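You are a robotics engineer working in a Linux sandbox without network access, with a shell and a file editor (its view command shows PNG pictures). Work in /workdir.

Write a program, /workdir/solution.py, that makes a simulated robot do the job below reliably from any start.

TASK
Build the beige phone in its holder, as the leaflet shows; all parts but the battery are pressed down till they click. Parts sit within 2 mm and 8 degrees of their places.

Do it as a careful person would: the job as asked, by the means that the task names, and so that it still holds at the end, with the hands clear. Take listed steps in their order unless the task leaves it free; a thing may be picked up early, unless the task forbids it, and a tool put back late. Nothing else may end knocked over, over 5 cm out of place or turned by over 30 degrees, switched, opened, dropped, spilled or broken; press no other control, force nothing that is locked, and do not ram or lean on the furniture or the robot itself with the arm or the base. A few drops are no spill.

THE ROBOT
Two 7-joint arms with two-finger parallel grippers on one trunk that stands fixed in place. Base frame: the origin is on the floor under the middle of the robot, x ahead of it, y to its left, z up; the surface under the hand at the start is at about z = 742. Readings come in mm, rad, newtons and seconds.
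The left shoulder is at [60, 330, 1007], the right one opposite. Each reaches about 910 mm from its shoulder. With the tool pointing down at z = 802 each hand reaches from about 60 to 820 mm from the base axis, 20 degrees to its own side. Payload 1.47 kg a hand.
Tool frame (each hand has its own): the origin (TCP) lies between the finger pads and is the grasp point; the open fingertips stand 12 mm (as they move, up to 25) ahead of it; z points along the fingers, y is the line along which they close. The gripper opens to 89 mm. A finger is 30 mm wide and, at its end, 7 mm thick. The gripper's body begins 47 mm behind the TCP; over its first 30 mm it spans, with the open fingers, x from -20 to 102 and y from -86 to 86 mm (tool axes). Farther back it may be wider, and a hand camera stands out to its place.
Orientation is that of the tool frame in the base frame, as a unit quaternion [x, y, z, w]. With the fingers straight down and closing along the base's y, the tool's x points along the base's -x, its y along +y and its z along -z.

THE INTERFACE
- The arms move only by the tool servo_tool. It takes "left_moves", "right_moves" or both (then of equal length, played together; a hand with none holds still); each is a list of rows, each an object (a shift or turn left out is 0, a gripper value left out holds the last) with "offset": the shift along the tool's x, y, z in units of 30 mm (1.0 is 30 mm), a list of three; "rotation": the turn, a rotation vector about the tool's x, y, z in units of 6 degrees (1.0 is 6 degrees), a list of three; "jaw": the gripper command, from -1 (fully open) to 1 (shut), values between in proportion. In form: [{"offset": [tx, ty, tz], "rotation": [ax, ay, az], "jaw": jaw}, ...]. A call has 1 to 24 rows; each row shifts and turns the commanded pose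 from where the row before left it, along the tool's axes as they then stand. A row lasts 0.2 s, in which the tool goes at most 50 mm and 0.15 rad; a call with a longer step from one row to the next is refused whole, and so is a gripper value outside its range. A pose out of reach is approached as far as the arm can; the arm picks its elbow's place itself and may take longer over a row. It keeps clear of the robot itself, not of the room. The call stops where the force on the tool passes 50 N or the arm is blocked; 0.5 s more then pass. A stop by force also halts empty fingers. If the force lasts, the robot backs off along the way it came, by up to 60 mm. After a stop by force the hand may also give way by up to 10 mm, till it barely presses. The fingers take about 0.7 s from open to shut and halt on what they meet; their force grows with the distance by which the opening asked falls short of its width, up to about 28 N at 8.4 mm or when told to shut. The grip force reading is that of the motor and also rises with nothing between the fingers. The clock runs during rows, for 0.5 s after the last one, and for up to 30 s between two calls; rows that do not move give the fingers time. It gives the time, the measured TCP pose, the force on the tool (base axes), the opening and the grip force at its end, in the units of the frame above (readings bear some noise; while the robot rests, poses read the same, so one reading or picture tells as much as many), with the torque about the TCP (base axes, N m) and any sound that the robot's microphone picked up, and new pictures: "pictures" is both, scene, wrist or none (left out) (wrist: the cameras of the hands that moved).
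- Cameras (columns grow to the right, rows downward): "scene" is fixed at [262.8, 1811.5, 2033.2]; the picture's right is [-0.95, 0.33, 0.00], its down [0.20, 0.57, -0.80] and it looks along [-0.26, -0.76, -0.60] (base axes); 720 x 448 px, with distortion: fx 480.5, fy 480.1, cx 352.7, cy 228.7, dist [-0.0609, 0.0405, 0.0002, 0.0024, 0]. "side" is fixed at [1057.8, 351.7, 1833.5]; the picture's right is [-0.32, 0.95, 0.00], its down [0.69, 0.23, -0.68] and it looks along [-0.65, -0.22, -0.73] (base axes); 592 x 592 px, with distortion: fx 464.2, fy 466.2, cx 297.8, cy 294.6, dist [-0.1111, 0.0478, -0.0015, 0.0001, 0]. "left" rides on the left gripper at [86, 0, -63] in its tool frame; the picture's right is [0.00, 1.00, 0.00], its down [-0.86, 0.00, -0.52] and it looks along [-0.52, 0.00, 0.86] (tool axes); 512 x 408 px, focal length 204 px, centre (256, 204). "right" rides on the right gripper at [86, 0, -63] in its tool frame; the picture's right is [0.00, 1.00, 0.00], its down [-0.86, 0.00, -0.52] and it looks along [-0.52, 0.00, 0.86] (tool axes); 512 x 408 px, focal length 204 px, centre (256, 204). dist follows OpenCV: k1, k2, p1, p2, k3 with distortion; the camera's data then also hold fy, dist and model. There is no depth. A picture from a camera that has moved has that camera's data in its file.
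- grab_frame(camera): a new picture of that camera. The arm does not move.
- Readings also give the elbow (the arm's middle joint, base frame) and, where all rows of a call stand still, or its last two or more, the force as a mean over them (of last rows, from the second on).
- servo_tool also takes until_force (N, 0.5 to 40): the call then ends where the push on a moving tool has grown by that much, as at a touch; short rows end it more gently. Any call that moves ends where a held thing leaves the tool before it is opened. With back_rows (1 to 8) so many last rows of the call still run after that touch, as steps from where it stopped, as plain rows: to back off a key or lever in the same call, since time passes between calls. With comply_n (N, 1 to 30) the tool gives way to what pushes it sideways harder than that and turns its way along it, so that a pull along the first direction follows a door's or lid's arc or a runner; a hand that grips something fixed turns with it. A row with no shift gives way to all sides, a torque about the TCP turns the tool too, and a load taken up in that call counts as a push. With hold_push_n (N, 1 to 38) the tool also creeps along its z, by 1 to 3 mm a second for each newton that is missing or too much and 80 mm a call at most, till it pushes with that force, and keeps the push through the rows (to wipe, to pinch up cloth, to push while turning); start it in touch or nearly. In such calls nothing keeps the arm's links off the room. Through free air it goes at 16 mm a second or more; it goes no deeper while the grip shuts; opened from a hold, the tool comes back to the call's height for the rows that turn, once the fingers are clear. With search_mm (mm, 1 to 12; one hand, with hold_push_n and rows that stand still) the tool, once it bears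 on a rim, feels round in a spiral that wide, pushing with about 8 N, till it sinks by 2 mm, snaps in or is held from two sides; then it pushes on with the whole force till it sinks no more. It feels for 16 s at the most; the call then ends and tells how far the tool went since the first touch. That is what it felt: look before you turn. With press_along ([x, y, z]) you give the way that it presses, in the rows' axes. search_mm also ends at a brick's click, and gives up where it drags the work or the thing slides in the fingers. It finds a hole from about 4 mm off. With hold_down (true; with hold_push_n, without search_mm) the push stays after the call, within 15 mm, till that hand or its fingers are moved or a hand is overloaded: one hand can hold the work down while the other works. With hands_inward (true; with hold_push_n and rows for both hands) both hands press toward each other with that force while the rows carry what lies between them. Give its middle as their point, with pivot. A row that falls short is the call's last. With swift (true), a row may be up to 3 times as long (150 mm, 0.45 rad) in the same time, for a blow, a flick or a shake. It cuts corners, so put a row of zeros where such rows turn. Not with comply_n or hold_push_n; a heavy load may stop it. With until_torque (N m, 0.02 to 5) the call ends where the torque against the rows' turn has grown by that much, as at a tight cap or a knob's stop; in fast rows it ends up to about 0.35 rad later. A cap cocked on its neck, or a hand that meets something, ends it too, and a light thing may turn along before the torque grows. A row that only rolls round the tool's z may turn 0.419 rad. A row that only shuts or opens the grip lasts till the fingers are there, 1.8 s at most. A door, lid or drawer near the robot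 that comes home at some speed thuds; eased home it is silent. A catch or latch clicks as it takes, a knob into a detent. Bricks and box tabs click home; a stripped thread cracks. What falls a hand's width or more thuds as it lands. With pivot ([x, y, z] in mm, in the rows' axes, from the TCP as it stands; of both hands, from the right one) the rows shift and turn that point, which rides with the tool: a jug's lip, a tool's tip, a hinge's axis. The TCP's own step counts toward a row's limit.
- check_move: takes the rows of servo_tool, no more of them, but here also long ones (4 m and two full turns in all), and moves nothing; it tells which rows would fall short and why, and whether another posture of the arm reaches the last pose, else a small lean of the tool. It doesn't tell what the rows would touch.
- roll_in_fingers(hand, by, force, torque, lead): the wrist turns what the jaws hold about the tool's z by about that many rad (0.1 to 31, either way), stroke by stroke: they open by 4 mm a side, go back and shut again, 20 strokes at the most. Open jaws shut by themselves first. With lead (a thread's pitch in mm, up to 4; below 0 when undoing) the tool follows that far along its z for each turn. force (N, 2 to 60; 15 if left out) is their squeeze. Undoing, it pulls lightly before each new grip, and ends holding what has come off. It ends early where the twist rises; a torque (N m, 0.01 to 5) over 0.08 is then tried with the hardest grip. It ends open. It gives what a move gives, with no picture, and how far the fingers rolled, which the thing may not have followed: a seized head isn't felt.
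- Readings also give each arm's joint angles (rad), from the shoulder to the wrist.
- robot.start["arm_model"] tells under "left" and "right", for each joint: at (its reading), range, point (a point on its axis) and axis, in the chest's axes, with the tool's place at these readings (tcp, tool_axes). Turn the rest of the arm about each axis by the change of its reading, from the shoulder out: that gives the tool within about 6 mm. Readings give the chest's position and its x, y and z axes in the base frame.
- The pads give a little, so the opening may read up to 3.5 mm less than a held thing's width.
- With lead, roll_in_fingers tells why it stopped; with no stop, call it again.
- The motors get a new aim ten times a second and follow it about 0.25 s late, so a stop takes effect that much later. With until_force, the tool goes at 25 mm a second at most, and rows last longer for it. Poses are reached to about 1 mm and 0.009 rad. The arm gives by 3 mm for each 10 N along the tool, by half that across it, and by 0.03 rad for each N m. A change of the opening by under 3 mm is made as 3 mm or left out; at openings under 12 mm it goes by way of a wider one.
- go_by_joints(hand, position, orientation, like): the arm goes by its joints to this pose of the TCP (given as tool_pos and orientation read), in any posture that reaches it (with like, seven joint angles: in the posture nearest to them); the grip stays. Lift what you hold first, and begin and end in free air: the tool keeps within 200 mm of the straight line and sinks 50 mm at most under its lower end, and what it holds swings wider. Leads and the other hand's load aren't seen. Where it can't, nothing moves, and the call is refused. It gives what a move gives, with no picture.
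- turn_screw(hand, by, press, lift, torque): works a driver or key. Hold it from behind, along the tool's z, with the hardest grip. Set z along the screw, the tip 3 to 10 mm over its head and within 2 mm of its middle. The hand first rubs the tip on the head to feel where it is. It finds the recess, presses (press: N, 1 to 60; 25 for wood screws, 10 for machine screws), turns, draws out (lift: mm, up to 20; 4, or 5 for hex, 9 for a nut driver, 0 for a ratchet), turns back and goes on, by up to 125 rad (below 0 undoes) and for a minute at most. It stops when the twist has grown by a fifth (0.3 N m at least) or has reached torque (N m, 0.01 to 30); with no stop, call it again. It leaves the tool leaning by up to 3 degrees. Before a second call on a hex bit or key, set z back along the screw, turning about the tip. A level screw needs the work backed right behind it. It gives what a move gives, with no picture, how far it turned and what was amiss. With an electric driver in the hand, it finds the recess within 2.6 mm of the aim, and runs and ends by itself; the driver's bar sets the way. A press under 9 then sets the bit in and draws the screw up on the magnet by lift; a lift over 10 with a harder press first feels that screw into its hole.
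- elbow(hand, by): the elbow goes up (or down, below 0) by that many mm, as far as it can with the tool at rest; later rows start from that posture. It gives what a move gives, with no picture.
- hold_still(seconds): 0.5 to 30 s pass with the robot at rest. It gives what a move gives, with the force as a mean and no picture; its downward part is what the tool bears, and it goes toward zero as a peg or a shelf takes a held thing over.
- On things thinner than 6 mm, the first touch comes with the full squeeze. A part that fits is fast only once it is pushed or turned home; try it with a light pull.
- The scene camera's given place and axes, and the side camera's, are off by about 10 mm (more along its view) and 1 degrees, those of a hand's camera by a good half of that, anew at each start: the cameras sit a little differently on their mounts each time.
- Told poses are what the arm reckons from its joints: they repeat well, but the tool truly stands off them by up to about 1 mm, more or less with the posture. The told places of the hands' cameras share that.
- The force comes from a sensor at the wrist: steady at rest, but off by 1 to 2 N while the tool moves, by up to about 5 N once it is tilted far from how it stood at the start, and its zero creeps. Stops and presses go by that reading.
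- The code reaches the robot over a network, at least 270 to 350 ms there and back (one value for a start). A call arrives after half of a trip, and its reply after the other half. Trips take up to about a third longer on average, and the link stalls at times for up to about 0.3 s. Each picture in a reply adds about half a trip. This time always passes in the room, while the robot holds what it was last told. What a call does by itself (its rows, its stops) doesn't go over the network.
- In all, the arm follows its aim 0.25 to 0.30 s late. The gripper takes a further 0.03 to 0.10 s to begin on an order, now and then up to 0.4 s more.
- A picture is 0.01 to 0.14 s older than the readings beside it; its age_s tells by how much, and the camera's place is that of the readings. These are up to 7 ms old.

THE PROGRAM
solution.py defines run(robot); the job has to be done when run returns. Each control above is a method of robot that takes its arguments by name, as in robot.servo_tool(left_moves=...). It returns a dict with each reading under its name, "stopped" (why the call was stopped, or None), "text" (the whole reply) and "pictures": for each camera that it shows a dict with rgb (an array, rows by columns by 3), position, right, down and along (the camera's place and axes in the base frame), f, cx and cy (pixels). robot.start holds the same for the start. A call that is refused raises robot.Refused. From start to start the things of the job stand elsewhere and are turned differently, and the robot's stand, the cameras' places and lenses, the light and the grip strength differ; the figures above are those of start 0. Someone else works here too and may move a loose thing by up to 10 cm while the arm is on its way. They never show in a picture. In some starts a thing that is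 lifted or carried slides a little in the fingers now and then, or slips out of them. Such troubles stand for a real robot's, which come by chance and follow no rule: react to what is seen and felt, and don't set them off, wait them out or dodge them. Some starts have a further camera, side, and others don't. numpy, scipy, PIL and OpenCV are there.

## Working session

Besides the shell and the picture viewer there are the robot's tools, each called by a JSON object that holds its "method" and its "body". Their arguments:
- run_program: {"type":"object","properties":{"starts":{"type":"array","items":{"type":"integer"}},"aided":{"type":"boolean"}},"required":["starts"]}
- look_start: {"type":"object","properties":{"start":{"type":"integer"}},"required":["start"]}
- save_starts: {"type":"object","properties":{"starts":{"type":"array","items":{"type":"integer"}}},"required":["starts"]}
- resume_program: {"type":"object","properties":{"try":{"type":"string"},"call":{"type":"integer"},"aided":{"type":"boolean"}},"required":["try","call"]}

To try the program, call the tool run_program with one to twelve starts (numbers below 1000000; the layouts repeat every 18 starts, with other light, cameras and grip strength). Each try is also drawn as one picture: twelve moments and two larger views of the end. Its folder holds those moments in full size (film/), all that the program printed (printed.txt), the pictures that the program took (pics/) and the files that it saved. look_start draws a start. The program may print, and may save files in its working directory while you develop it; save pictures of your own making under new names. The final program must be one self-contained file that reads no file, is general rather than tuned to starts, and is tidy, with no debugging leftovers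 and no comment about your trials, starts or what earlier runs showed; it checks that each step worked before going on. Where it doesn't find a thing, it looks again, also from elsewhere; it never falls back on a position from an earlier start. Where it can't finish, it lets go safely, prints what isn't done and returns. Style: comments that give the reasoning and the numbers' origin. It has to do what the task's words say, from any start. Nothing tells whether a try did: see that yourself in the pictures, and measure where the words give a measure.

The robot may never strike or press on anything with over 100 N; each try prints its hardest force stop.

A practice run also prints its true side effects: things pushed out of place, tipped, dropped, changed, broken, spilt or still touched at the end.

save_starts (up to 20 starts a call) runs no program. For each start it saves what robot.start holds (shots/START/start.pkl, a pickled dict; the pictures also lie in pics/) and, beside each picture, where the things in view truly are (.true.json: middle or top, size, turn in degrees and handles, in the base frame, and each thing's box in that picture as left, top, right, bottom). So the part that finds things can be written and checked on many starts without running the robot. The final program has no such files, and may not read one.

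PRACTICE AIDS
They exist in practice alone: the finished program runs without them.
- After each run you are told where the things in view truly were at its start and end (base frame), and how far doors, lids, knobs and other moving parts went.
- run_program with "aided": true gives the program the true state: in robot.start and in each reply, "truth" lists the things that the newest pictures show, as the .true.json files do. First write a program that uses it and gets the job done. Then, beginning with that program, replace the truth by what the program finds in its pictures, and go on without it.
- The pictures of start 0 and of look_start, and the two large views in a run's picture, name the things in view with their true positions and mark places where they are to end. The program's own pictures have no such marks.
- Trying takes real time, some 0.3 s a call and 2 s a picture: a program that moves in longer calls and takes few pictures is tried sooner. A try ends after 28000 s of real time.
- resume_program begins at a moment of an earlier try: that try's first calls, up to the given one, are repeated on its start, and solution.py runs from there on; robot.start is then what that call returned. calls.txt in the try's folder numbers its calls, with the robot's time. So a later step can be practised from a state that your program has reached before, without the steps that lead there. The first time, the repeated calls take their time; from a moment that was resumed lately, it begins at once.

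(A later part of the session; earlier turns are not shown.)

View /workdir/v/a.png

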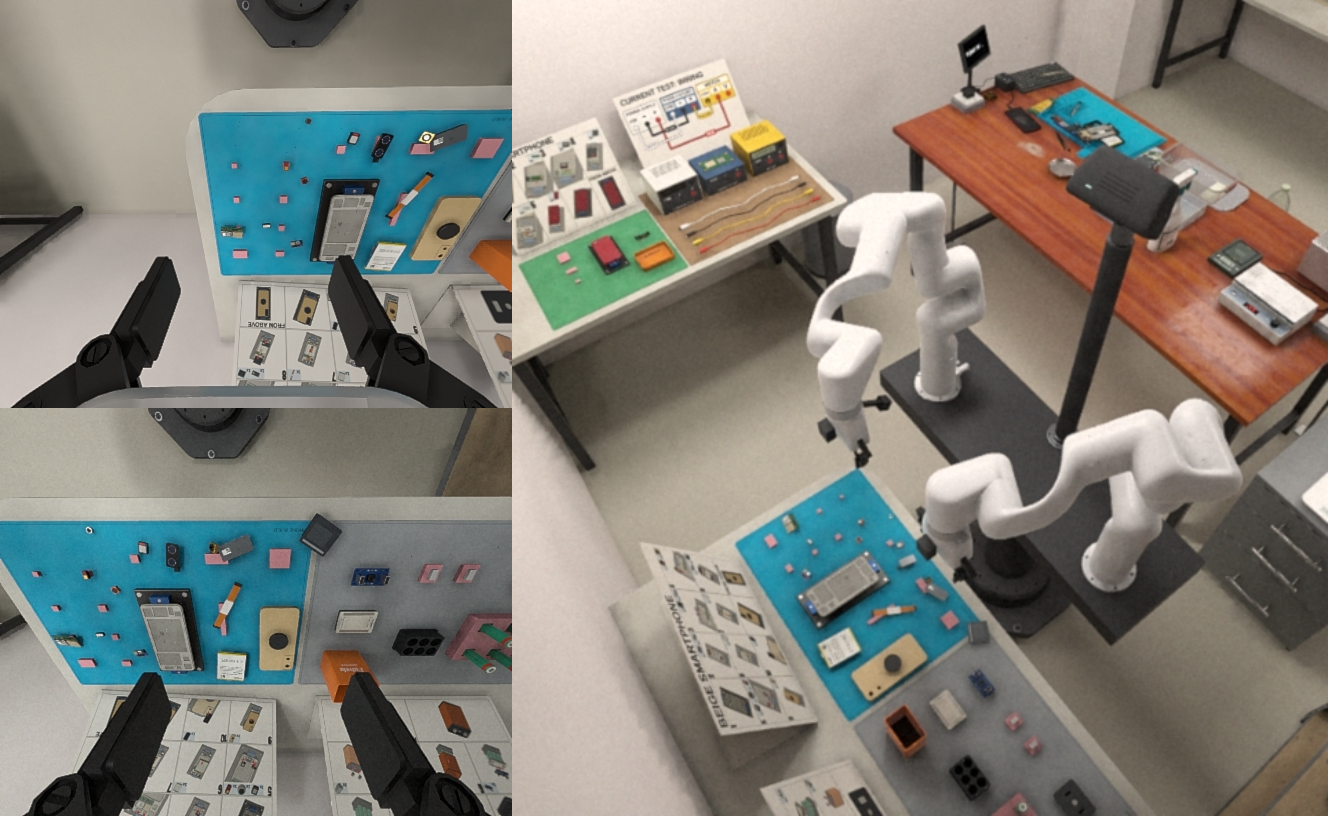

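```bash
cd /workdir; cat > explib.py <<'E'
import numpy as np, cv2, pickle, time
from scipy.spatial.transform import Rotation as Rot
np.set_printoptions(precision=2,suppress=True,linewidth=200)
def down(yaw):
    "fingers down; yaw (deg) = heading of the tool's -x (where the camera leans to look)"
    return Rot.from_euler('z',yaw,degrees=True).as_matrix()@np.diag([-1.,1,-1])
class X:
    def __init__(s,robot):
        s.r=robot; s.last=robot.start; s.log=[]
    def pose(s,h):
        return np.array(s.last[h+'_tool_pos'],float),Rot.from_quat(s.last[h+'_orientation']).as_matrix()
    def rows(s,p0,R0,p1,R1,step=40,rstep=0.13):
        rv=Rot.from_matrix(R0.T@R1).as_rotvec()
        n=max(1,int(np.ceil(max(np.linalg.norm(p1-p0)/step,np.linalg.norm(rv)/rstep))))
        out=[];R=R0
        for i in range(n):
            out.append({'offset':(R.T@(p1-p0)/n/30).tolist(),'rotation':(np.degrees(rv)/n/6).tolist()})
            R=R@Rot.from_rotvec(rv/n).as_matrix()
        return out
    def call(s,h,rows,**k):
        r=s.r.servo_tool(**{h+'_moves':rows},**k); s.last=r
        return r
    def go(s,h,p,R=None,jaw=None,step=40,**k):
        p0,R0=s.pose(h); R=R0 if R is None else R
        rows=s.rows(p0,R0,np.array(p,float),R,step)
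        if jaw is not None: rows[0]['jaw']=jaw
        while len(rows)>24:
            s.call(h,rows[:24]); rows=rows[24:]
        r=s.call(h,rows,**k)
        p1,R1=s.pose(h)
        print('go',h,np.array(p),'err',p1-p,np.degrees(Rot.from_matrix(R1@R.T).as_rotvec()),r['stopped'],'t',r['time_s'])
        return r
    def shot(s,h,tag=''):
        r=s.r.grab_frame(camera=h)
        s.log.append(dict(tag=tag,hand=h,pic=r['pictures'][h],pose=s.pose(h),reply={k:v for k,v in r.items() if k!='pictures'}))
        return r
    def save(s):
        pickle.dump(s.log,open('log.pkl','wb'))
E
cat explib.py > solution.py; cat >> solution.py <<'E'
def run(robot):
    x=X(robot)
    p=robot.start['pictures']['left']
    def hit(u,v,z):
        d=p['along']+p['right']*(u-256)/p['f']+p['down']*(v-204)/p['f']
        return p['position']+d*(z-p['position'][2])/d[2]
    print(hit(105,288,742),hit(275,289,742))
    x.go('left',[400,400,1020])
    r=x.go('right',[600,20,1000],down(0)); print(r['text'])
    r=x.shot('right'); print(r['text'], r.keys())
    tilt=Rot.from_euler('y',-35,degrees=True).as_matrix()
    x.go('right',[660,20,960],tilt@down(0)); x.shot('right')
    x.go('right',[600,20,1000],down(0))
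    x.go('right',[620,0,800],down(0)); x.shot('right')
    x.go('right',[660,0,790],down(0)); x.shot('right')
    x.go('right',[560,-140,790],down(0)); x.shot('right')
    x.go('right',[660,-140,790],down(0)); x.shot('right')
    x.go('right',[480,-100,790],down(0)); x.shot('right')
    x.go('right',[480,50,790],down(0)); x.shot('right')
    x.go('right',[480,150,790],down(0)); x.shot('right')
    x.go('right',[620,150,790],down(0)); x.shot('right')
    x.save()
E
```

```text
(no output)
```

{"method": "run_program", "body": {"starts": [12], "aided": true}}

```text
start 12: the program ran to its end; ended at 28 s after 22 calls; force stops 0; side effects: none; picture: runs/003_start12/film.png
truly, at the start (base frame, mm): new battery middle [666.0, 119.0, 752.0], turned -96.0 degrees; new main board middle [599.0, -204.0, 749.0], turned -97.0 degrees; port board middle [636.0, -70.0, 744.0], turned -80.0 degrees; earpiece middle [586.0, -135.0, 745.0], turned -83.0 degrees; front camera middle [454.0, 42.0, 745.0], turned -90.0 degrees; main camera middle [417.0, 107.0, 749.0], turned 75.0 degrees; wide camera middle [489.0, -71.0, 745.0], turned -68.0 degrees; headphone socket middle [460.0, -105.0, 752.0], turned -90.0 degrees; vibration motor middle [393.0, -76.0, 744.0], turned -155.0 degrees; speaker box middle [418.0, -3.0, 745.0], turned -102.0 degrees; flex cable middle [522.0, 119.0, 747.0], turned -118.0 degrees; upper cover middle [401.0, 269.0, 745.0], turned -121.0 degrees; lower cover middle [419.0, 140.0, 747.0], turned -68.0 degrees; back shell middle [601.0, 215.0, 751.0], turned -90.0 degrees; camera window middle [429.0, 41.0, 751.0], turned -102.0 degrees; charger board middle [465.0, 360.0, 757.0], turned -90.0 degrees
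truly, at the end (base frame, mm): new battery middle [666.0, 119.0, 752.0], turned -96.0 degrees; new main board middle [599.0, -204.0, 749.0], turned -97.0 degrees; port board middle [636.0, -70.0, 744.0], turned -80.0 degrees; earpiece middle [586.0, -135.0, 745.0], turned -83.0 degrees; main camera middle [417.0, 107.0, 749.0], turned 75.0 degrees; wide camera middle [489.0, -71.0, 745.0], turned -68.0 degrees; headphone socket middle [460.0, -105.0, 752.0], turned -90.0 degrees; vibration motor middle [393.0, -76.0, 744.0], turned -155.0 degrees; speaker box middle [418.0, -3.0, 745.0], turned -102.0 degrees; flex cable middle [522.0, 119.0, 747.0], turned -118.0 degrees; upper cover middle [401.0, 269.0, 745.0], turned -121.0 degrees; lower cover middle [419.0, 140.0, 747.0], turned -68.0 degrees; back shell middle [601.0, 215.0, 751.0], turned -90.0 degrees; camera window middle [429.0, 41.0, 751.0], turned -102.0 degrees; case sleeve middle [655.0, 350.0, 785.0], turned -90.0 degrees; contact frame middle [555.0, 360.0, 748.0], turned -90.0 degrees
[ 795.71 -212.82  742.  ] [800.59 220.33 742.  ]
go left [ 400  400 1020] err [-0.1 -0.4 -0.2] [-0.23 -0.11 -0.11] None t 1.9
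go right [ 600   20 1000] err [ 0.1  0.3 -0.3] [-0.11  0.11 -0.11] None t 4.1
time_s: 4.1
left_tool_pos: [399.9, 399.9, 1019.9]
left_orientation: [0.0, 1.0, 0.0, 0.001]
left_force: [-0.4, -0.2, -0.1]
left_torque: [0.03, -0.06, 0.0]
left_gripper_width: 88.8
left_finger_force: 0.1
left_joint angles: [0.511, -0.55, -0.578, 2.307, -0.3, 1.318, -3.06]
left_elbow: [-27.2, 412.0, 1279.8]
right_tool_pos: [600.1, 20.3, 999.7]
right_orientation: [0.001, 1.0, -0.001, -0.001]
right_force: [0.2, -0.3, 0.1]
right_torque: [0.05, 0.02, 0.0]
right_gripper_width: 88.8
right_finger_force: 0.0
right_joint angles: [0.993, 0.773, -0.794, 1.011, 0.518, 1.539, -2.796]
right_elbow: [218.1, -157.1, 1190.9]
right joints allow a turn about the tool's z of: [5.934, -0.349]
chest position: [-0.0, 0.0, 1007.0]
chest axes: [[1.0, 0.0, 0.0], [0.0, 1.0, 0.0], [0.0, 0.0, 1.0]]
taken dict_keys(['stopped', 'text', 'taken', 'truth', 'pictures'])
go right [660  20 960] err [0.1 0.3 0. ] [ 0.11 -0.17  0.03] None t 6.6
go right [ 600   20 1000] err [-0.7  0.4  0.7] [0.11 0.   0.34] None t 8.9
go right [620   0 800] err [ 0.4 -1.4  0.1] [-0.11  0.23 -0.23] None t 11.0
go right [660   0 790] err [-0.6  0.5  0.2] [ 0.    0.11 -0.11] None t 12.8
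go right [ 560 -140  790] err [ 0.1 -0.3 -1.2] [ 0.   -0.34  0.  ] None t 15.2
go right [ 660 -140  790] err [0.3 0.7 0.3] [-0.11  0.    0.  ] None t 17.2
go right [ 480 -100  790] err [ 0.5 -0.4  0.5] [-0.11  0.    0.  ] None t 20.2
go right [480  50 790] err [-1.  -0.5  0.3] [0.34 0.11 0.34] None t 23.0
go right [480 150 790] err [ 0.3 -0.1  0.2] [-0.23  0.11 -0.11] None t 25.1
go right [620 150 790] err [-16.1   0.1   0.9] [ 0.23 -0.34  0.  ] None t 27.9
```

```bash
cd /workdir; ls runs/003_start12 runs/003_start12/pics; cat runs/003_start12/calls.txt | head -8; python3 -c "
import cv2,numpy as np,pickle
L=pickle.load(open('runs/003_start12/log.pkl','rb'))
ims=[l['pic']['rgb'][:,:,::-1] for l in L]
cv2.imwrite('v/a.png',np.vstack([np.hstack(ims[i*3:i*3+3]) for i in range(3)]))
print(L[2]['reply'])
"
```

```text
runs/003_start12:
calls.txt
film
film.png
log.pkl
pics
printed.txt
solution.py

runs/003_start12/pics:
000_left.json
000_left.png
000_right.json
000_right.png
000_scene.json
000_scene.png
000_side.json
000_side.png
003_right.json
003_right.png
006_right.json
006_right.png
009_right.json
009_right.png
012_right.json
012_right.png
014_right.json
014_right.png
016_right.json
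016_right.png
019_right.json
019_right.png
021_right.json
021_right.png
023_right.json
023_right.png
026_right.json
026_right.png
1 1.9 s servo_tool
2 4.1 s servo_tool
3 4.5 s grab_frame
4 6.6 s servo_tool
5 6.9 s grab_frame
6 8.9 s servo_tool
7 11.0 s servo_tool
8 11.3 s grab_frame
{'stopped': None, 'text': 'taken', 'taken': '', 'truth': [{'name': 'new battery', 'centre': [666.0, 119.0, 752.0], 'size': [58.0, 76.0, 6.0], 'yaw': -96.0, 'tilt': 0, 'foot_top_z': [749.0, 755.0]}, {'name': 'new main board', 'centre': [599.0, -204.0, 749.0], 'size': [44.0, 31.0, 4.0], 'yaw': -97.0, 'tilt': 19, 'foot_top_z': [742.0, 756.0]}, {'name': 'port board', 'centre': [636.0, -70.0, 744.0], 'size': [24.0, 18.0, 4.0], 'yaw': -80.0, 'tilt': 0, 'foot_top_z': [742.0, 746.0]}, {'name': 'earpiece', 'centre': [586.0, -135.0, 745.0], 'size': [16.0, 8.0, 5.0], 'yaw': -83.0, 'tilt': 0, 'foot_top_z': [742.0, 747.0]}, {'name': 'main camera', 'centre': [417.0, 107.0, 749.0], 'size': [14.0, 14.0, 7.0], 'yaw': 75.0, 'tilt': 42, 'foot_top_z': [742.0, 756.0]}, {'name': 'wide camera', 'centre': [489.0, -71.0, 745.0], 'size': [11.0, 11.0, 6.0], 'yaw': -68.0, 'tilt': 0, 'foot_top_z': [742.0, 748.0]}, {'name': 'headphone socket', 'centre': [460.0, -105.0, 752.0], 'size': [7.0, 14.0, 5.0], 'yaw': -90.0, 'tilt': 0, 'foot_top_z': [749.0, 754.0]}, {'name': 'vibration motor', 'centre': [393.0, -76.0, 744.0], 'size': [9.0, 9.0, 5.0], 'yaw': -155.0, 'tilt': 0, 'foot_top_z': [742.0, 747.0]}, {'name': 'speaker box', 'centre': [418.0, -3.0, 745.0], 'size': [14.0, 17.0, 5.0], 'yaw': -102.0, 'tilt': 0, 'foot_top_z': [742.0, 747.0]}, {'name': 'flex cable', 'centre': [522.0, 119.0, 747.0], 'size': [14.0, 101.0, 6.0], 'yaw': -118.0, 'tilt': 5, 'foot_top_z': [742.0, 753.0]}, {'name': 'upper cover', 'centre': [401.0, 269.0,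 745.0], 'size': [48.0, 45.0, 6.0], 'yaw': -121.0, 'tilt': 0, 'foot_top_z': [742.0, 748.0]}, {'name': 'lower cover', 'centre': [419.0, 140.0, 747.0], 'size': [52.0, 24.0, 6.0], 'yaw': -68.0, 'tilt': 5, 'foot_top_z': [742.0, 751.0]}, {'name': 'back shell', 'centre': [601.0, 215.0, 751.0], 'size': [72.0, 156.0, 19.0], 'yaw': -90.0, 'tilt': 0, 'foot_top_z': [742.0, 761.0]}, {'name': 'camera window', 'centre': [429.0, 41.0, 751.0], 'size': [19.0, 38.0, 3.0], 'yaw': -102.0, 'tilt': 0, 'foot_top_z': [749.0, 752.0]}, {'name': 'leaflet', 'centre': [863.0, 3.0, 873.0], 'size': [420.0, 193.0, 265.0], 'yaw': -95.0, 'tilt': 0, 'foot_top_z': [740.0, 1005.0]}, {'name': 'charger board', 'centre': [465.0, 360.0, 757.0], 'size': [56.0, 30.0, 16.0], 'yaw': -90.0, 'tilt': 0, 'foot_top_z': [749.0, 765.0]}]}
```

View /workdir/v/a.png

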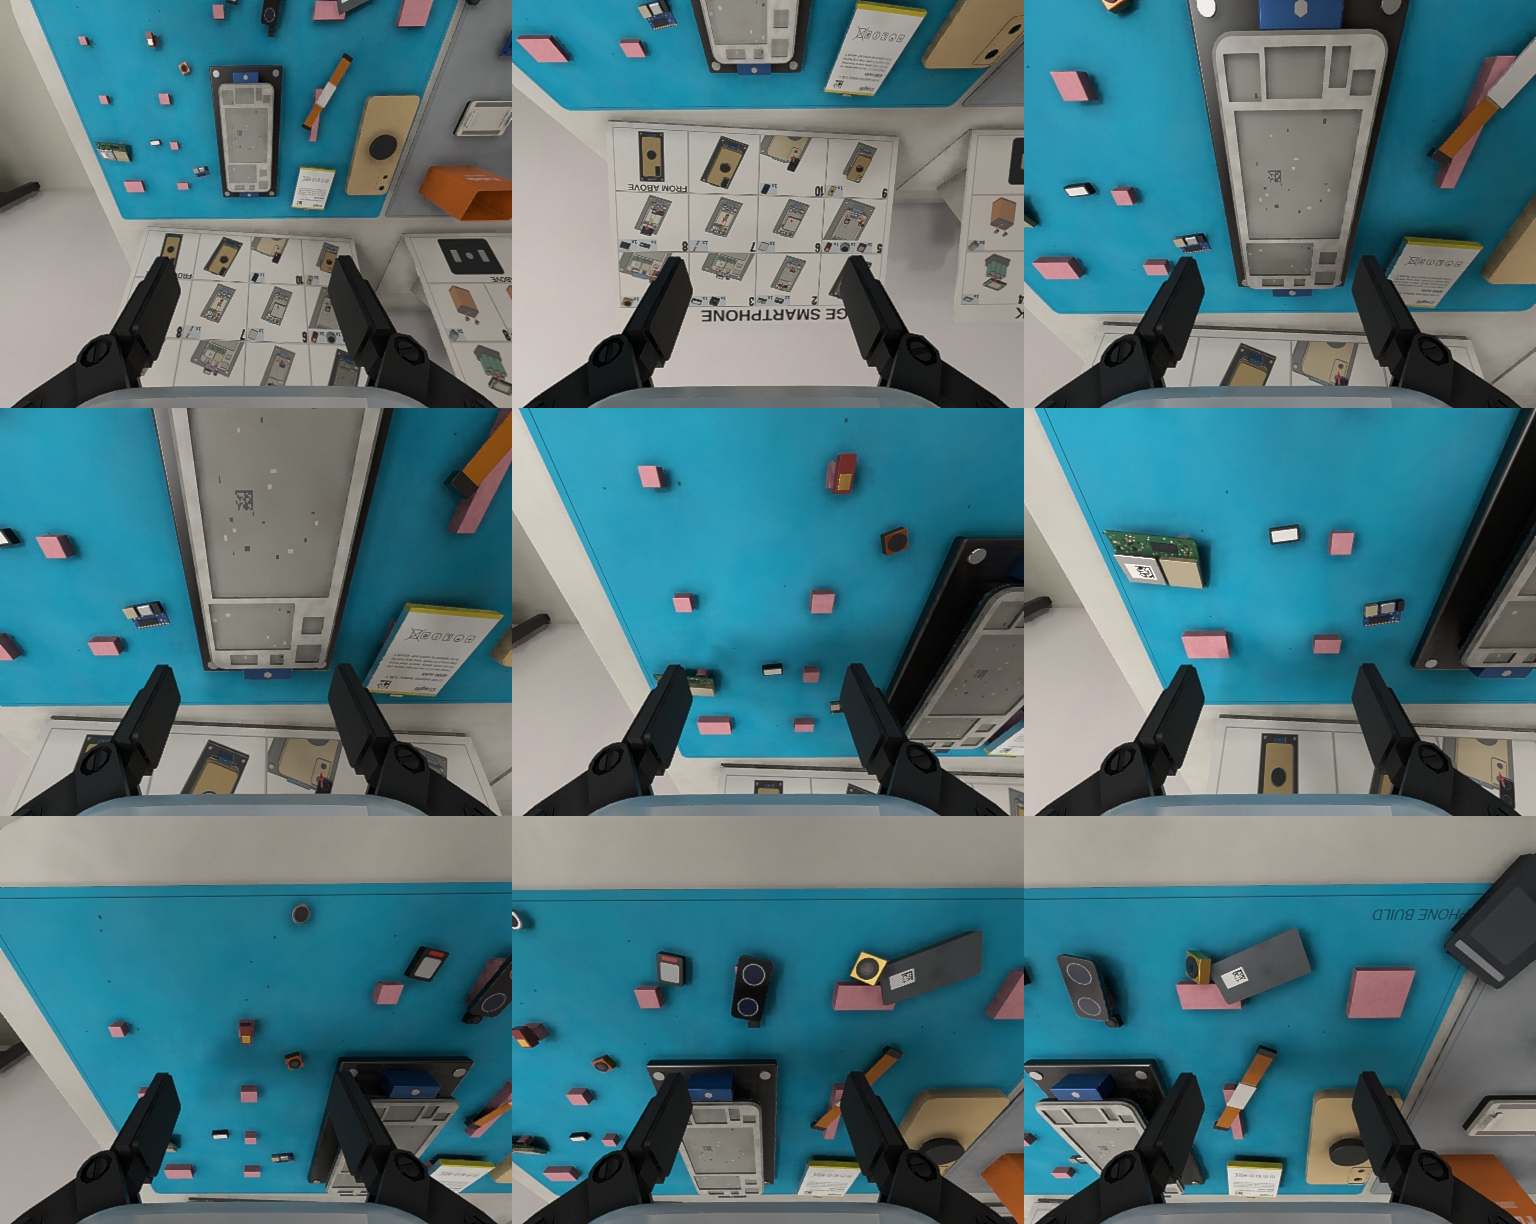

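```bash
cd /workdir; python3 -c "
import cv2,numpy as np,pickle
np.set_printoptions(precision=1,suppress=True)
L=pickle.load(open('runs/003_start12/log.pkl','rb'))
def ray(p,u,v):
    d=p['along']+p['right']*(u-256)/p['f']+p['down']*(v-204)/p['f']
    return p['position'],d/np.linalg.norm(d)
def tri(rs):
    A=sum(np.eye(3)-np.outer(d,d) for o,d in rs);b=sum((np.eye(3)-np.outer(d,d))@o for o,d in rs)
    return np.linalg.solve(A,b)
p=L[1]['pic']
for uv in [(100,123),(386,137),(104,304),(378,306)]:
    print(ray(p,*uv))
print(tri([ray(L[0]['pic'],150,228),ray(p,100,123)]),tri([ray(L[0]['pic'],356,233),ray(p,386,137)]))
print(tri([ray(L[0]['pic'],218,303),ray(p,725-512,215)]),tri([ray(L[0]['pic'],222,256),ray(p,725-512,162)]),tri([ray(L[0]['pic'],277,364),ray(p,789-512,278)]))
"
```

```text
(array([554.1,  20.3, 961.8]), array([ 0.6, -0.6, -0.6]))
(array([554.1,  20.3, 961.8]), array([ 0.6,  0.5, -0.6]))
(array([554.1,  20.3, 961.8]), array([ 0.8, -0.6,  0. ]))
(array([554.1,  20.3, 961.8]), array([0.9, 0.5, 0. ]))
[ 740.8 -168.8  771.4] [754.9 194.1 776.2]
[829.4 -41.9 857.7] [780.5 -38.1 800.6] [827.5  47.  943.4]
```

```bash
cd /workdir; cat explib.py > solution.py; cat >> solution.py <<'E'
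def run(robot):
    x=X(robot)
    x.go('left',[400,450,1020])
    Z=Rot.from_euler('z',-5,degrees=True).as_matrix()
    c=np.array([863,3,742.])+Z@[-97,0,0]
    up=Z@[0.45,0,0.89]; n=Z@[-0.89,0,0.45]; side=Z@[0,1,0]
    R=Z@Rot.from_euler('y',-55,degrees=True).as_matrix()@down(0)
    x.go('right',[650,-100,1000],R)
    for i,s in enumerate((222,135,48)):
        for y in (-157,-52,52,157)[::1 if i%2==0 else -1]:
            x.go('right',c+up*(s+55)+side*y+n*35,R); x.shot('right',f'{s} {y}')
    x.save()
E
```

```text
(no output)
```

{"method": "run_program", "body": {"starts": [12]}}

```text
start 12: the program ran to its end; ended at 29 s after 26 calls; force stops 0; side effects: none; picture: runs/004_start12/film.png
truly, at the start (base frame, mm): new battery middle [666.0, 119.0, 752.0], turned -96.0 degrees; new main board middle [599.0, -204.0, 749.0], turned -97.0 degrees; port board middle [636.0, -70.0, 744.0], turned -80.0 degrees; earpiece middle [586.0, -135.0, 745.0], turned -83.0 degrees; front camera middle [454.0, 42.0, 745.0], turned -90.0 degrees; main camera middle [417.0, 107.0, 749.0], turned 75.0 degrees; wide camera middle [489.0, -71.0, 745.0], turned -68.0 degrees; headphone socket middle [460.0, -105.0, 752.0], turned -90.0 degrees; vibration motor middle [393.0, -76.0, 744.0], turned -155.0 degrees; speaker box middle [418.0, -3.0, 745.0], turned -102.0 degrees; flex cable middle [522.0, 119.0, 747.0], turned -118.0 degrees; upper cover middle [401.0, 269.0, 745.0], turned -121.0 degrees; lower cover middle [419.0, 140.0, 747.0], turned -68.0 degrees; back shell middle [601.0, 215.0, 751.0], turned -90.0 degrees; camera window middle [429.0, 41.0, 751.0], turned -102.0 degrees; charger board middle [465.0, 360.0, 757.0], turned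 -90.0 degrees
truly, at the end (base frame, mm): new battery middle [666.0, 119.0, 752.0], turned -96.0 degrees; new main board middle [599.0, -204.0, 749.0], turned -97.0 degrees; port board middle [636.0, -70.0, 744.0], turned -80.0 degrees; earpiece middle [586.0, -135.0, 745.0], turned -83.0 degrees; main camera middle [417.0, 107.0, 749.0], turned 75.0 degrees; wide camera middle [489.0, -71.0, 745.0], turned -68.0 degrees; headphone socket middle [460.0, -105.0, 752.0], turned -90.0 degrees; vibration motor middle [393.0, -76.0, 744.0], turned -155.0 degrees; speaker box middle [418.0, -3.0, 745.0], turned -102.0 degrees; flex cable middle [522.0, 119.0, 747.0], turned -118.0 degrees; upper cover middle [401.0, 269.0, 745.0], turned -121.0 degrees; lower cover middle [419.0, 140.0, 747.0], turned -68.0 degrees; back shell middle [601.0, 215.0, 751.0], turned -90.0 degrees; camera window middle [429.0, 41.0, 751.0], turned -102.0 degrees; leaflet middle [863.0, 3.0, 873.0], turned -95.0 degrees; case sleeve middle [655.0, 350.0, 785.0], turned -90.0 degrees
go left [ 400  450 1020] err [-0.4 -0.1 -0.4] [-0.23 -0.11 -0.11] None t 2.1
go right [ 650 -100 1000] err [0.4 0.2 0.3] [ 0.03 -0.08 -0.02] None t 4.6
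go right [ 845.83 -153.1  1004.28] err [-0.53  0.4  -0.08] [-0.02  0.02  0.08] None t 6.7
go right [ 854.98  -48.5  1004.28] err [ 0.62 -0.3   0.72] [ 0.03 -0.08 -0.02] None t 9.3
go right [ 864.05   55.11 1004.28] err [ -4.55 -44.61  -0.78] [-0.13 -0.07  0.03] None t 11.8
go right [ 873.2   159.71 1004.28] err [ -14.2  -147.01   -0.68] [ 0.08 -0.08  0.13] None t 13.3
go right [834.2  163.12 926.85] err [  23.4  -146.62   73.65] [ 0.03 -0.08 -0.02] None t 15.0
go right [825.04  58.52 926.85] err [-1.24  0.68  2.25] [0.08 0.07 0.13] None t 16.9
go right [815.98 -45.08 926.85] err [ 0.02  0.38 -2.65] [0.08 0.17 0.39] None t 18.8
go right [ 806.83 -149.69  926.85] err [-0.13 -1.61  1.65] [-0.07  0.03 -0.33] None t 20.8
go right [ 767.83 -146.27  849.42] err [-0.13  0.37 -0.52] [-0.01  0.18 -0.18] None t 22.8
go right [776.98 -41.67 849.42] err [-0.48  0.87 -0.32] [ 0.07 -0.39 -0.13] None t 24.8
go right [786.04  61.93 849.42] err [-0.34 -1.13 -0.92] [-0.12  0.18  0.03] None t 26.8
go right [795.19 166.53 849.42] err [ -4.29 -42.83  -0.22] [0.09 0.28 0.13] None t 28.8
```

```bash
cd /workdir; python3 -c "
import cv2,numpy as np,pickle
L=pickle.load(open('runs/004_start12/log.pkl','rb'))
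ims=[cv2.rotate(l['pic']['rgb'][:270,:,::-1].copy(),cv2.ROTATE_180) for l in L]
cv2.imwrite('v/a.png',np.vstack([np.hstack(ims[i*3:i*3+3]) for i in range(4)]))
"
```

```text
(no output)
```

View /workdir/v/a.png

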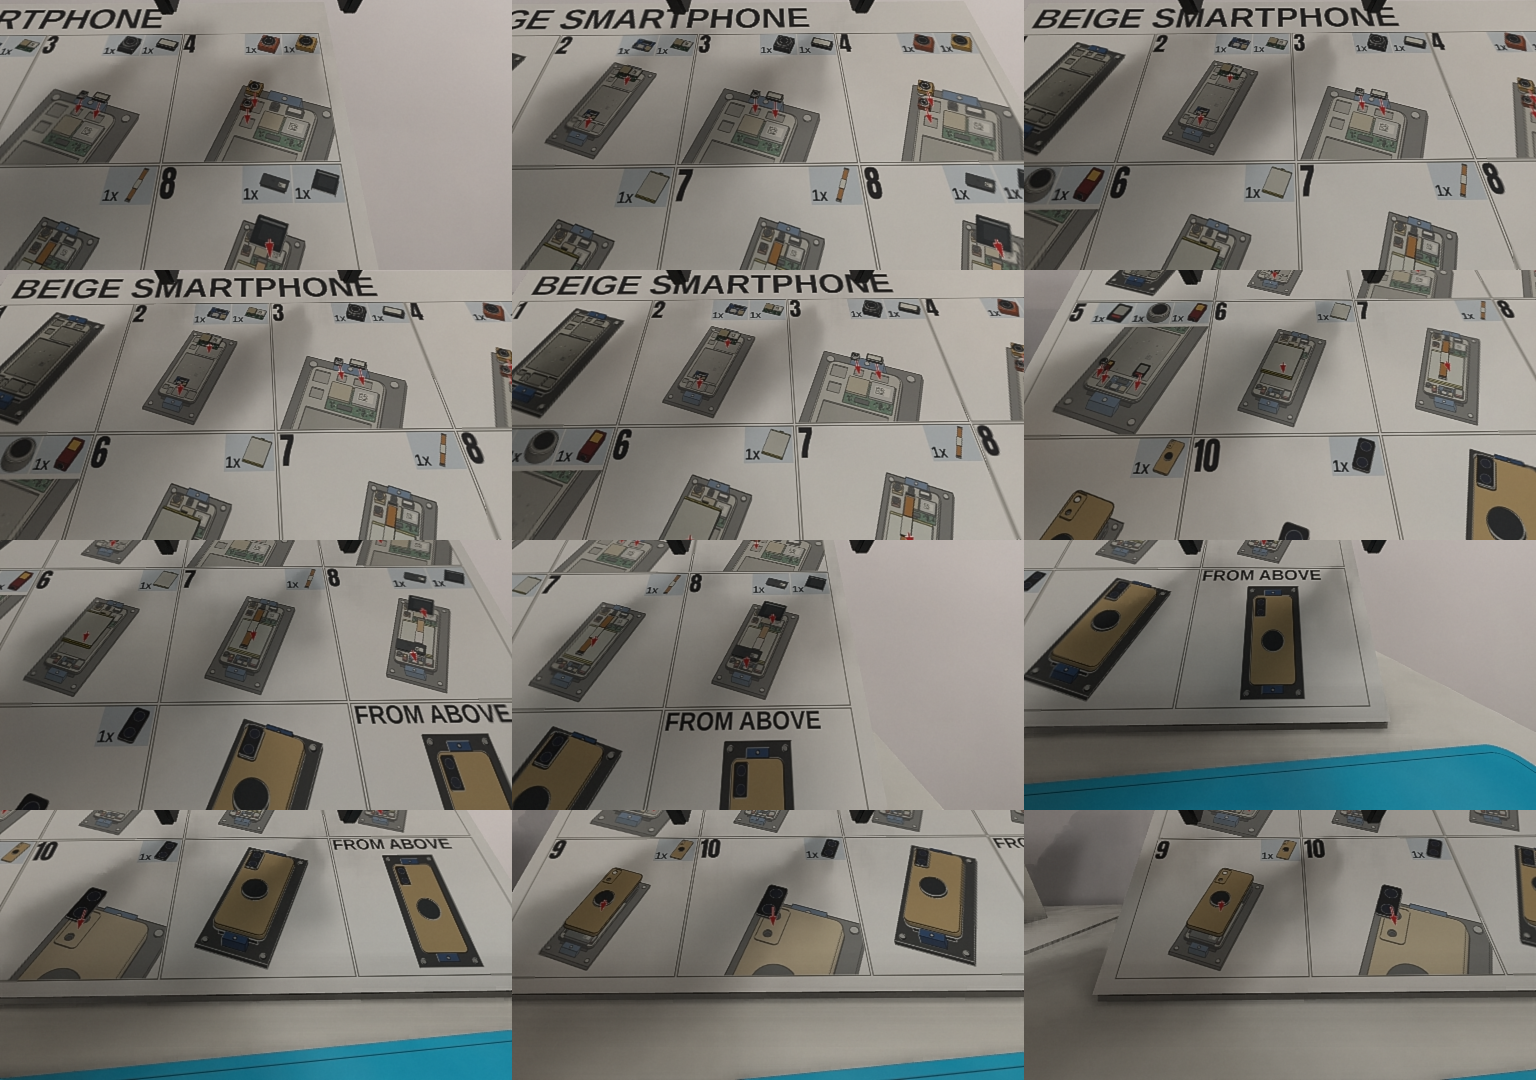

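```bash
cd /workdir; cat > t1.py <<'E'
import cv2,numpy as np,pickle
np.set_printoptions(precision=3,suppress=True)
L=pickle.load(open('runs/004_start12/log.pkl','rb'))
def ray(p,u,v):
    d=p['along']+p['right']*(u-256)/p['f']+p['down']*(v-204)/p['f']
    return p['position'],d/np.linalg.norm(d)
def tri(rs):
    A=sum(np.eye(3)-np.outer(d,d) for o,d in rs);b=sum((np.eye(3)-np.outer(d,d))@o for o,d in rs)
    x=np.linalg.solve(A,b); return x,max(np.linalg.norm(np.cross(x-o,d)) for o,d in rs)
s=cv2.SIFT_create(); F=[s.detectAndCompute(l['pic']['rgb'][:250],None) for l in L]
P=[]
for i in range(12):
  for j in range(i):
    if not 50<np.linalg.norm(L[i]['pic']['position']-L[j]['pic']['position'])<150: continue
    for a,b in cv2.BFMatcher().knnMatch(F[i][1],F[j][1],k=2):
        if a.distance<0.7*b.distance:
            x,e=tri([ray(L[i]['pic'],*F[i][0][a.queryIdx].pt),ray(L[j]['pic'],*F[j][0][a.trainIdx].pt)])
            if e<1.5 and 750<x[2]<1010 and 740<x[0]<950:P.append(x)
P=np.array(P);m=np.ones(len(P),bool)
for t in (20,10,5,3,3):
    c=P[m].mean(0);n=np.linalg.svd(P[m]-c)[2][2];m=abs((P-c)@n)<t
print(len(P),m.sum(),c,n,((P[m]-c)@n).std())
n*=-np.sign(n[0]); side=np.cross([0,0,1],-n);side/=np.linalg.norm(side);up=np.cross(-n,side)
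print(n,side,up)
for i,uv in ((8,(512-(1386-1024),270-(725-540))),(11,(512-(1094-1024),270-(997-810)))):
    o,d=ray(L[i]['pic'],*uv);print(o+d*((c-o)@n)/(d@n))
E
python3 t1.py
```

```text
792 772 [853.619 -34.371 886.3  ] [ 0.863 -0.074 -0.5  ] 0.5353398499940188
[-0.863  0.074  0.5  ] [ 0.085  0.996 -0.   ] [ 0.498 -0.043  0.866]
[ 759.923 -197.736  748.634]
[795.153 216.547 748.219]
```

```bash
cd /workdir; cat explib.py > solution.py; cat >> solution.py <<'E'
def run(robot):
    x=X(robot)
    x.go('left',[400,450,1020])
    Z=Rot.from_euler('z',-4.9,degrees=True).as_matrix()
    c=np.array([777.5,9.4,748.4])
    up=Z@[0.5,0,0.866]; n=Z@[-0.866,0,0.5]; side=Z@[0,1,0]
    R=Z@Rot.from_euler('y',-78,degrees=True).as_matrix()@down(0)
    for h,ys,home in (('right',(-150,-50),[500,-400,1050]),('left',(150,50),[400,450,1020])):
        x.go(h,[650,ys[0],1000],R)
        for i,y in enumerate(ys):
            for s in (240,215,190,165,140,115,90,65)[::1 if i%2==0 else -1]:
                cam=c+up*s+side*y+n*62
                x.go(h,cam-R@[86,0,-63],R); x.shot(h,f'{s} {y}')
        x.go(h,home,down(0))
    x.save()
E
```

```text
(no output)
```

{"method": "run_program", "body": {"starts": [12]}}

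```text
start 12: the program ran to its end; ended at 80 s after 69 calls; force stops 0; side effects: none; picture: runs/005_start12/film.png
truly, at the start (base frame, mm): new battery middle [666.0, 119.0, 752.0], turned -96.0 degrees; new main board middle [599.0, -204.0, 749.0], turned -97.0 degrees; port board middle [636.0, -70.0, 744.0], turned -80.0 degrees; earpiece middle [586.0, -135.0, 745.0], turned -83.0 degrees; front camera middle [454.0, 42.0, 745.0], turned -90.0 degrees; main camera middle [417.0, 107.0, 749.0], turned 75.0 degrees; wide camera middle [489.0, -71.0, 745.0], turned -68.0 degrees; headphone socket middle [460.0, -105.0, 752.0], turned -90.0 degrees; vibration motor middle [393.0, -76.0, 744.0], turned -155.0 degrees; speaker box middle [418.0, -3.0, 745.0], turned -102.0 degrees; flex cable middle [522.0, 119.0, 747.0], turned -118.0 degrees; upper cover middle [401.0, 269.0, 745.0], turned -121.0 degrees; lower cover middle [419.0, 140.0, 747.0], turned -68.0 degrees; back shell middle [601.0, 215.0, 751.0], turned -90.0 degrees; camera window middle [429.0, 41.0, 751.0], turned -102.0 degrees; charger board middle [465.0, 360.0, 757.0], turned -90.0 degrees
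truly, at the end (base frame, mm): new battery middle [666.0, 119.0, 752.0], turned -96.0 degrees; new main board middle [599.0, -204.0, 749.0], turned -97.0 degrees; port board middle [636.0, -70.0, 744.0], turned -80.0 degrees; earpiece middle [586.0, -135.0, 745.0], turned -83.0 degrees; wide camera middle [489.0, -71.0, 745.0], turned -68.0 degrees; headphone socket middle [460.0, -105.0, 752.0], turned -90.0 degrees; vibration motor middle [393.0, -76.0, 744.0], turned -155.0 degrees; speaker box middle [418.0, -3.0, 745.0], turned -102.0 degrees; flex cable middle [522.0, 119.0, 747.0], turned -118.0 degrees; upper cover middle [401.0, 269.0, 745.0], turned -121.0 degrees; lower cover middle [419.0, 140.0, 747.0], turned -68.0 degrees; back shell middle [601.0, 215.0, 751.0], turned -90.0 degrees; camera window middle [429.0, 41.0, 751.0], turned -102.0 degrees; dust stopper middle [460.0, 460.0, 750.0], turned -90.0 degrees; dust stopper middle [460.0, 520.0, 750.0], turned -90.0 degrees; charger board middle [465.0, 360.0, 757.0], turned -90.0 degrees
36] err [ 0.36 -0.2   0.44] [ 0.05  0.1  -0.08] None t 19.1
go right [ 822.79 -145.03  906.71] err [ 0.11  0.23 -0.01] [0.01 0.02 0.34] None t 20.7
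go right [831.33 -45.4  906.71] err [ 0.07 -0.5  -0.11] [-0.04 -0.05 -0.15] None t 22.7
go right [843.78 -46.47 928.36] err [ 0.12  0.37 -0.96] [ 0.03 -0.06 -0.24] None t 24.9
go right [856.24 -47.53 950.01] err [ 0.76  0.03 -0.21] [-0.08 -0.05  0.26] None t 26.5
go right [868.69 -48.6  971.66] err [-0.19  0.   -0.86] [-0.13  0.11 -0.22] None t 28.0
go right [881.15 -49.67 993.31] err [-0.25 -0.13  1.39] [-0.08 -0.05  0.26] None t 30.3
go right [ 893.6   -50.74 1014.96] err [-0.6   0.64 -0.36] [-0.02  0.11  0.01] None t 31.7
go right [ 906.05  -51.8  1036.61] err [ 0.85 -0.1  -0.51] [-0.11  0.11 -0.06] None t 33.3
go right [ 918.51  -52.87 1058.26] err [-2.01 -1.53  0.94] [ 0.42 -0.16 -0.36] None t 35.9
go right [ 500 -400 1050] err [ 3.6 -1.3  0.2] [-0.11  0.11  0.34] None t 40.6
go left [ 650  150 1000] err [1.  0.  0.6] [-0.1   0.02  0.1 ] None t 43.8
go left [ 935.59  146.4  1058.26] err [-1.59  0.2  -0.46] [-0.02  0.11  0.01] None t 47.4
go left [ 923.14  147.46 1036.61] err [0.86 1.44 0.09] [ 0.05 -0.06 -0.08] None t 49.6
go left [ 910.68  148.53 1014.96] err [-0.48 -0.63 -0.66] [ 0.05 -0.06 -0.08] None t 51.2
go left [898.23 149.6  993.31] err [0.17 0.3  0.39] [-0.03 -0.05  0.01] None t 52.9
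go left [885.77 150.67 971.66] err [-0.17  0.53  0.44] [ 0.05 -0.06 -0.08] None t 54.5
go left [873.32 151.74 950.01] err [-0.32 -1.14 -0.11] [ 0.05 -0.06 -0.08] None t 56.1
go left [860.87 152.8  928.36] err [-0.17 -0.1  -0.26] [-0.05  0.27  0.42] None t 57.8
go left [848.41 153.87 906.71] err [ 0.39  0.73 -0.51] [-0.05 -0.21 -0.15] None t 59.4
go left [839.87  54.24 906.71] err [ 0.03  0.46 -1.31] [-0.01  0.27  0.01] None t 62.0
go left [852.32  53.17 928.36] err [-0.02 -0.17  0.64] [ 0.05 -0.31  0.09] None t 63.6
go left [864.78  52.1  950.01] err [-0.08 -1.2   0.89] [-0.01 -0.05  0.17] None t 65.8
go left [877.23  51.03 971.66] err [-0.23  0.67 -0.56] [ 0.01 -0.05 -0.4 ] None t 67.5
go left [889.69  49.97 993.31] err [ 0.11 -0.17  0.29] [-0.1  -0.05  0.1 ] None t 69.1
go left [ 902.14   48.9  1014.96] err [ 0.36  0.1  -0.46] [-0.    0.11  0.17] None t 70.7
go left [ 914.6    47.83 1036.61] err [-0.1  -0.33  0.99] [-0.01  0.02  0.18] None t 72.9
go left [ 927.05   46.76 1058.26] err [-10.25   1.54 -15.96] [-0.01  0.27  0.01] None t 74.5
go left [ 400  450 1020] err [ 1.3  1.2 -0.1] [ 0.11 -0.23 -0.34] None t 80.0
```

```bash
cd /workdir; cat > t1.py <<'E'
import cv2,numpy as np,pickle
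from scipy.spatial.transform import Rotation as Rot
L=pickle.load(open('runs/005_start12/log.pkl','rb'))
Z=Rot.from_euler('z',-4.9,degrees=True).as_matrix()
c=np.array([777.5,9.4,748.4]);up=Z@[0.5,0,0.866]; side=Z@[0,1,0]
k=7
def rect(l,y0,s0,w,h):
    p=l['pic']
    yy,ss=np.meshgrid(y0-np.arange(int(w*k))/k,s0-np.arange(int(h*k))/k)
    P=c+up*ss[...,None]+side*yy[...,None]-p['position']
    z=P@p['along'];u=256+p['f']*(P@p['right'])/z;v=204+p['f']*(P@p['down'])/z
    im=cv2.remap(p['rgb'][:,:,::-1].copy(),u.astype('f4'),v.astype('f4'),cv2.INTER_CUBIC)
    return np.clip(im*(215/np.percentile(im,90)),0,255).astype('u1')
D={l['tag']:l for l in L}
def panel(y,ss):
    return np.vstack([rect(D[f'{s} {y}'],y+52,s+33,104,25) for s in ss])
cv2.imwrite('v/a.png',np.vstack([np.hstack([panel(y,(240,215,190,165)) for y in ys]) for ys in ((150,50),(-50,-150))]))
cv2.imwrite('v/b.png',np.vstack([np.hstack([panel(y,(140,115,90,65)) for y in ys]) for ys in ((150,50),(-50,-150))]))
E
python3 t1.py
```

```text
(no output)
```

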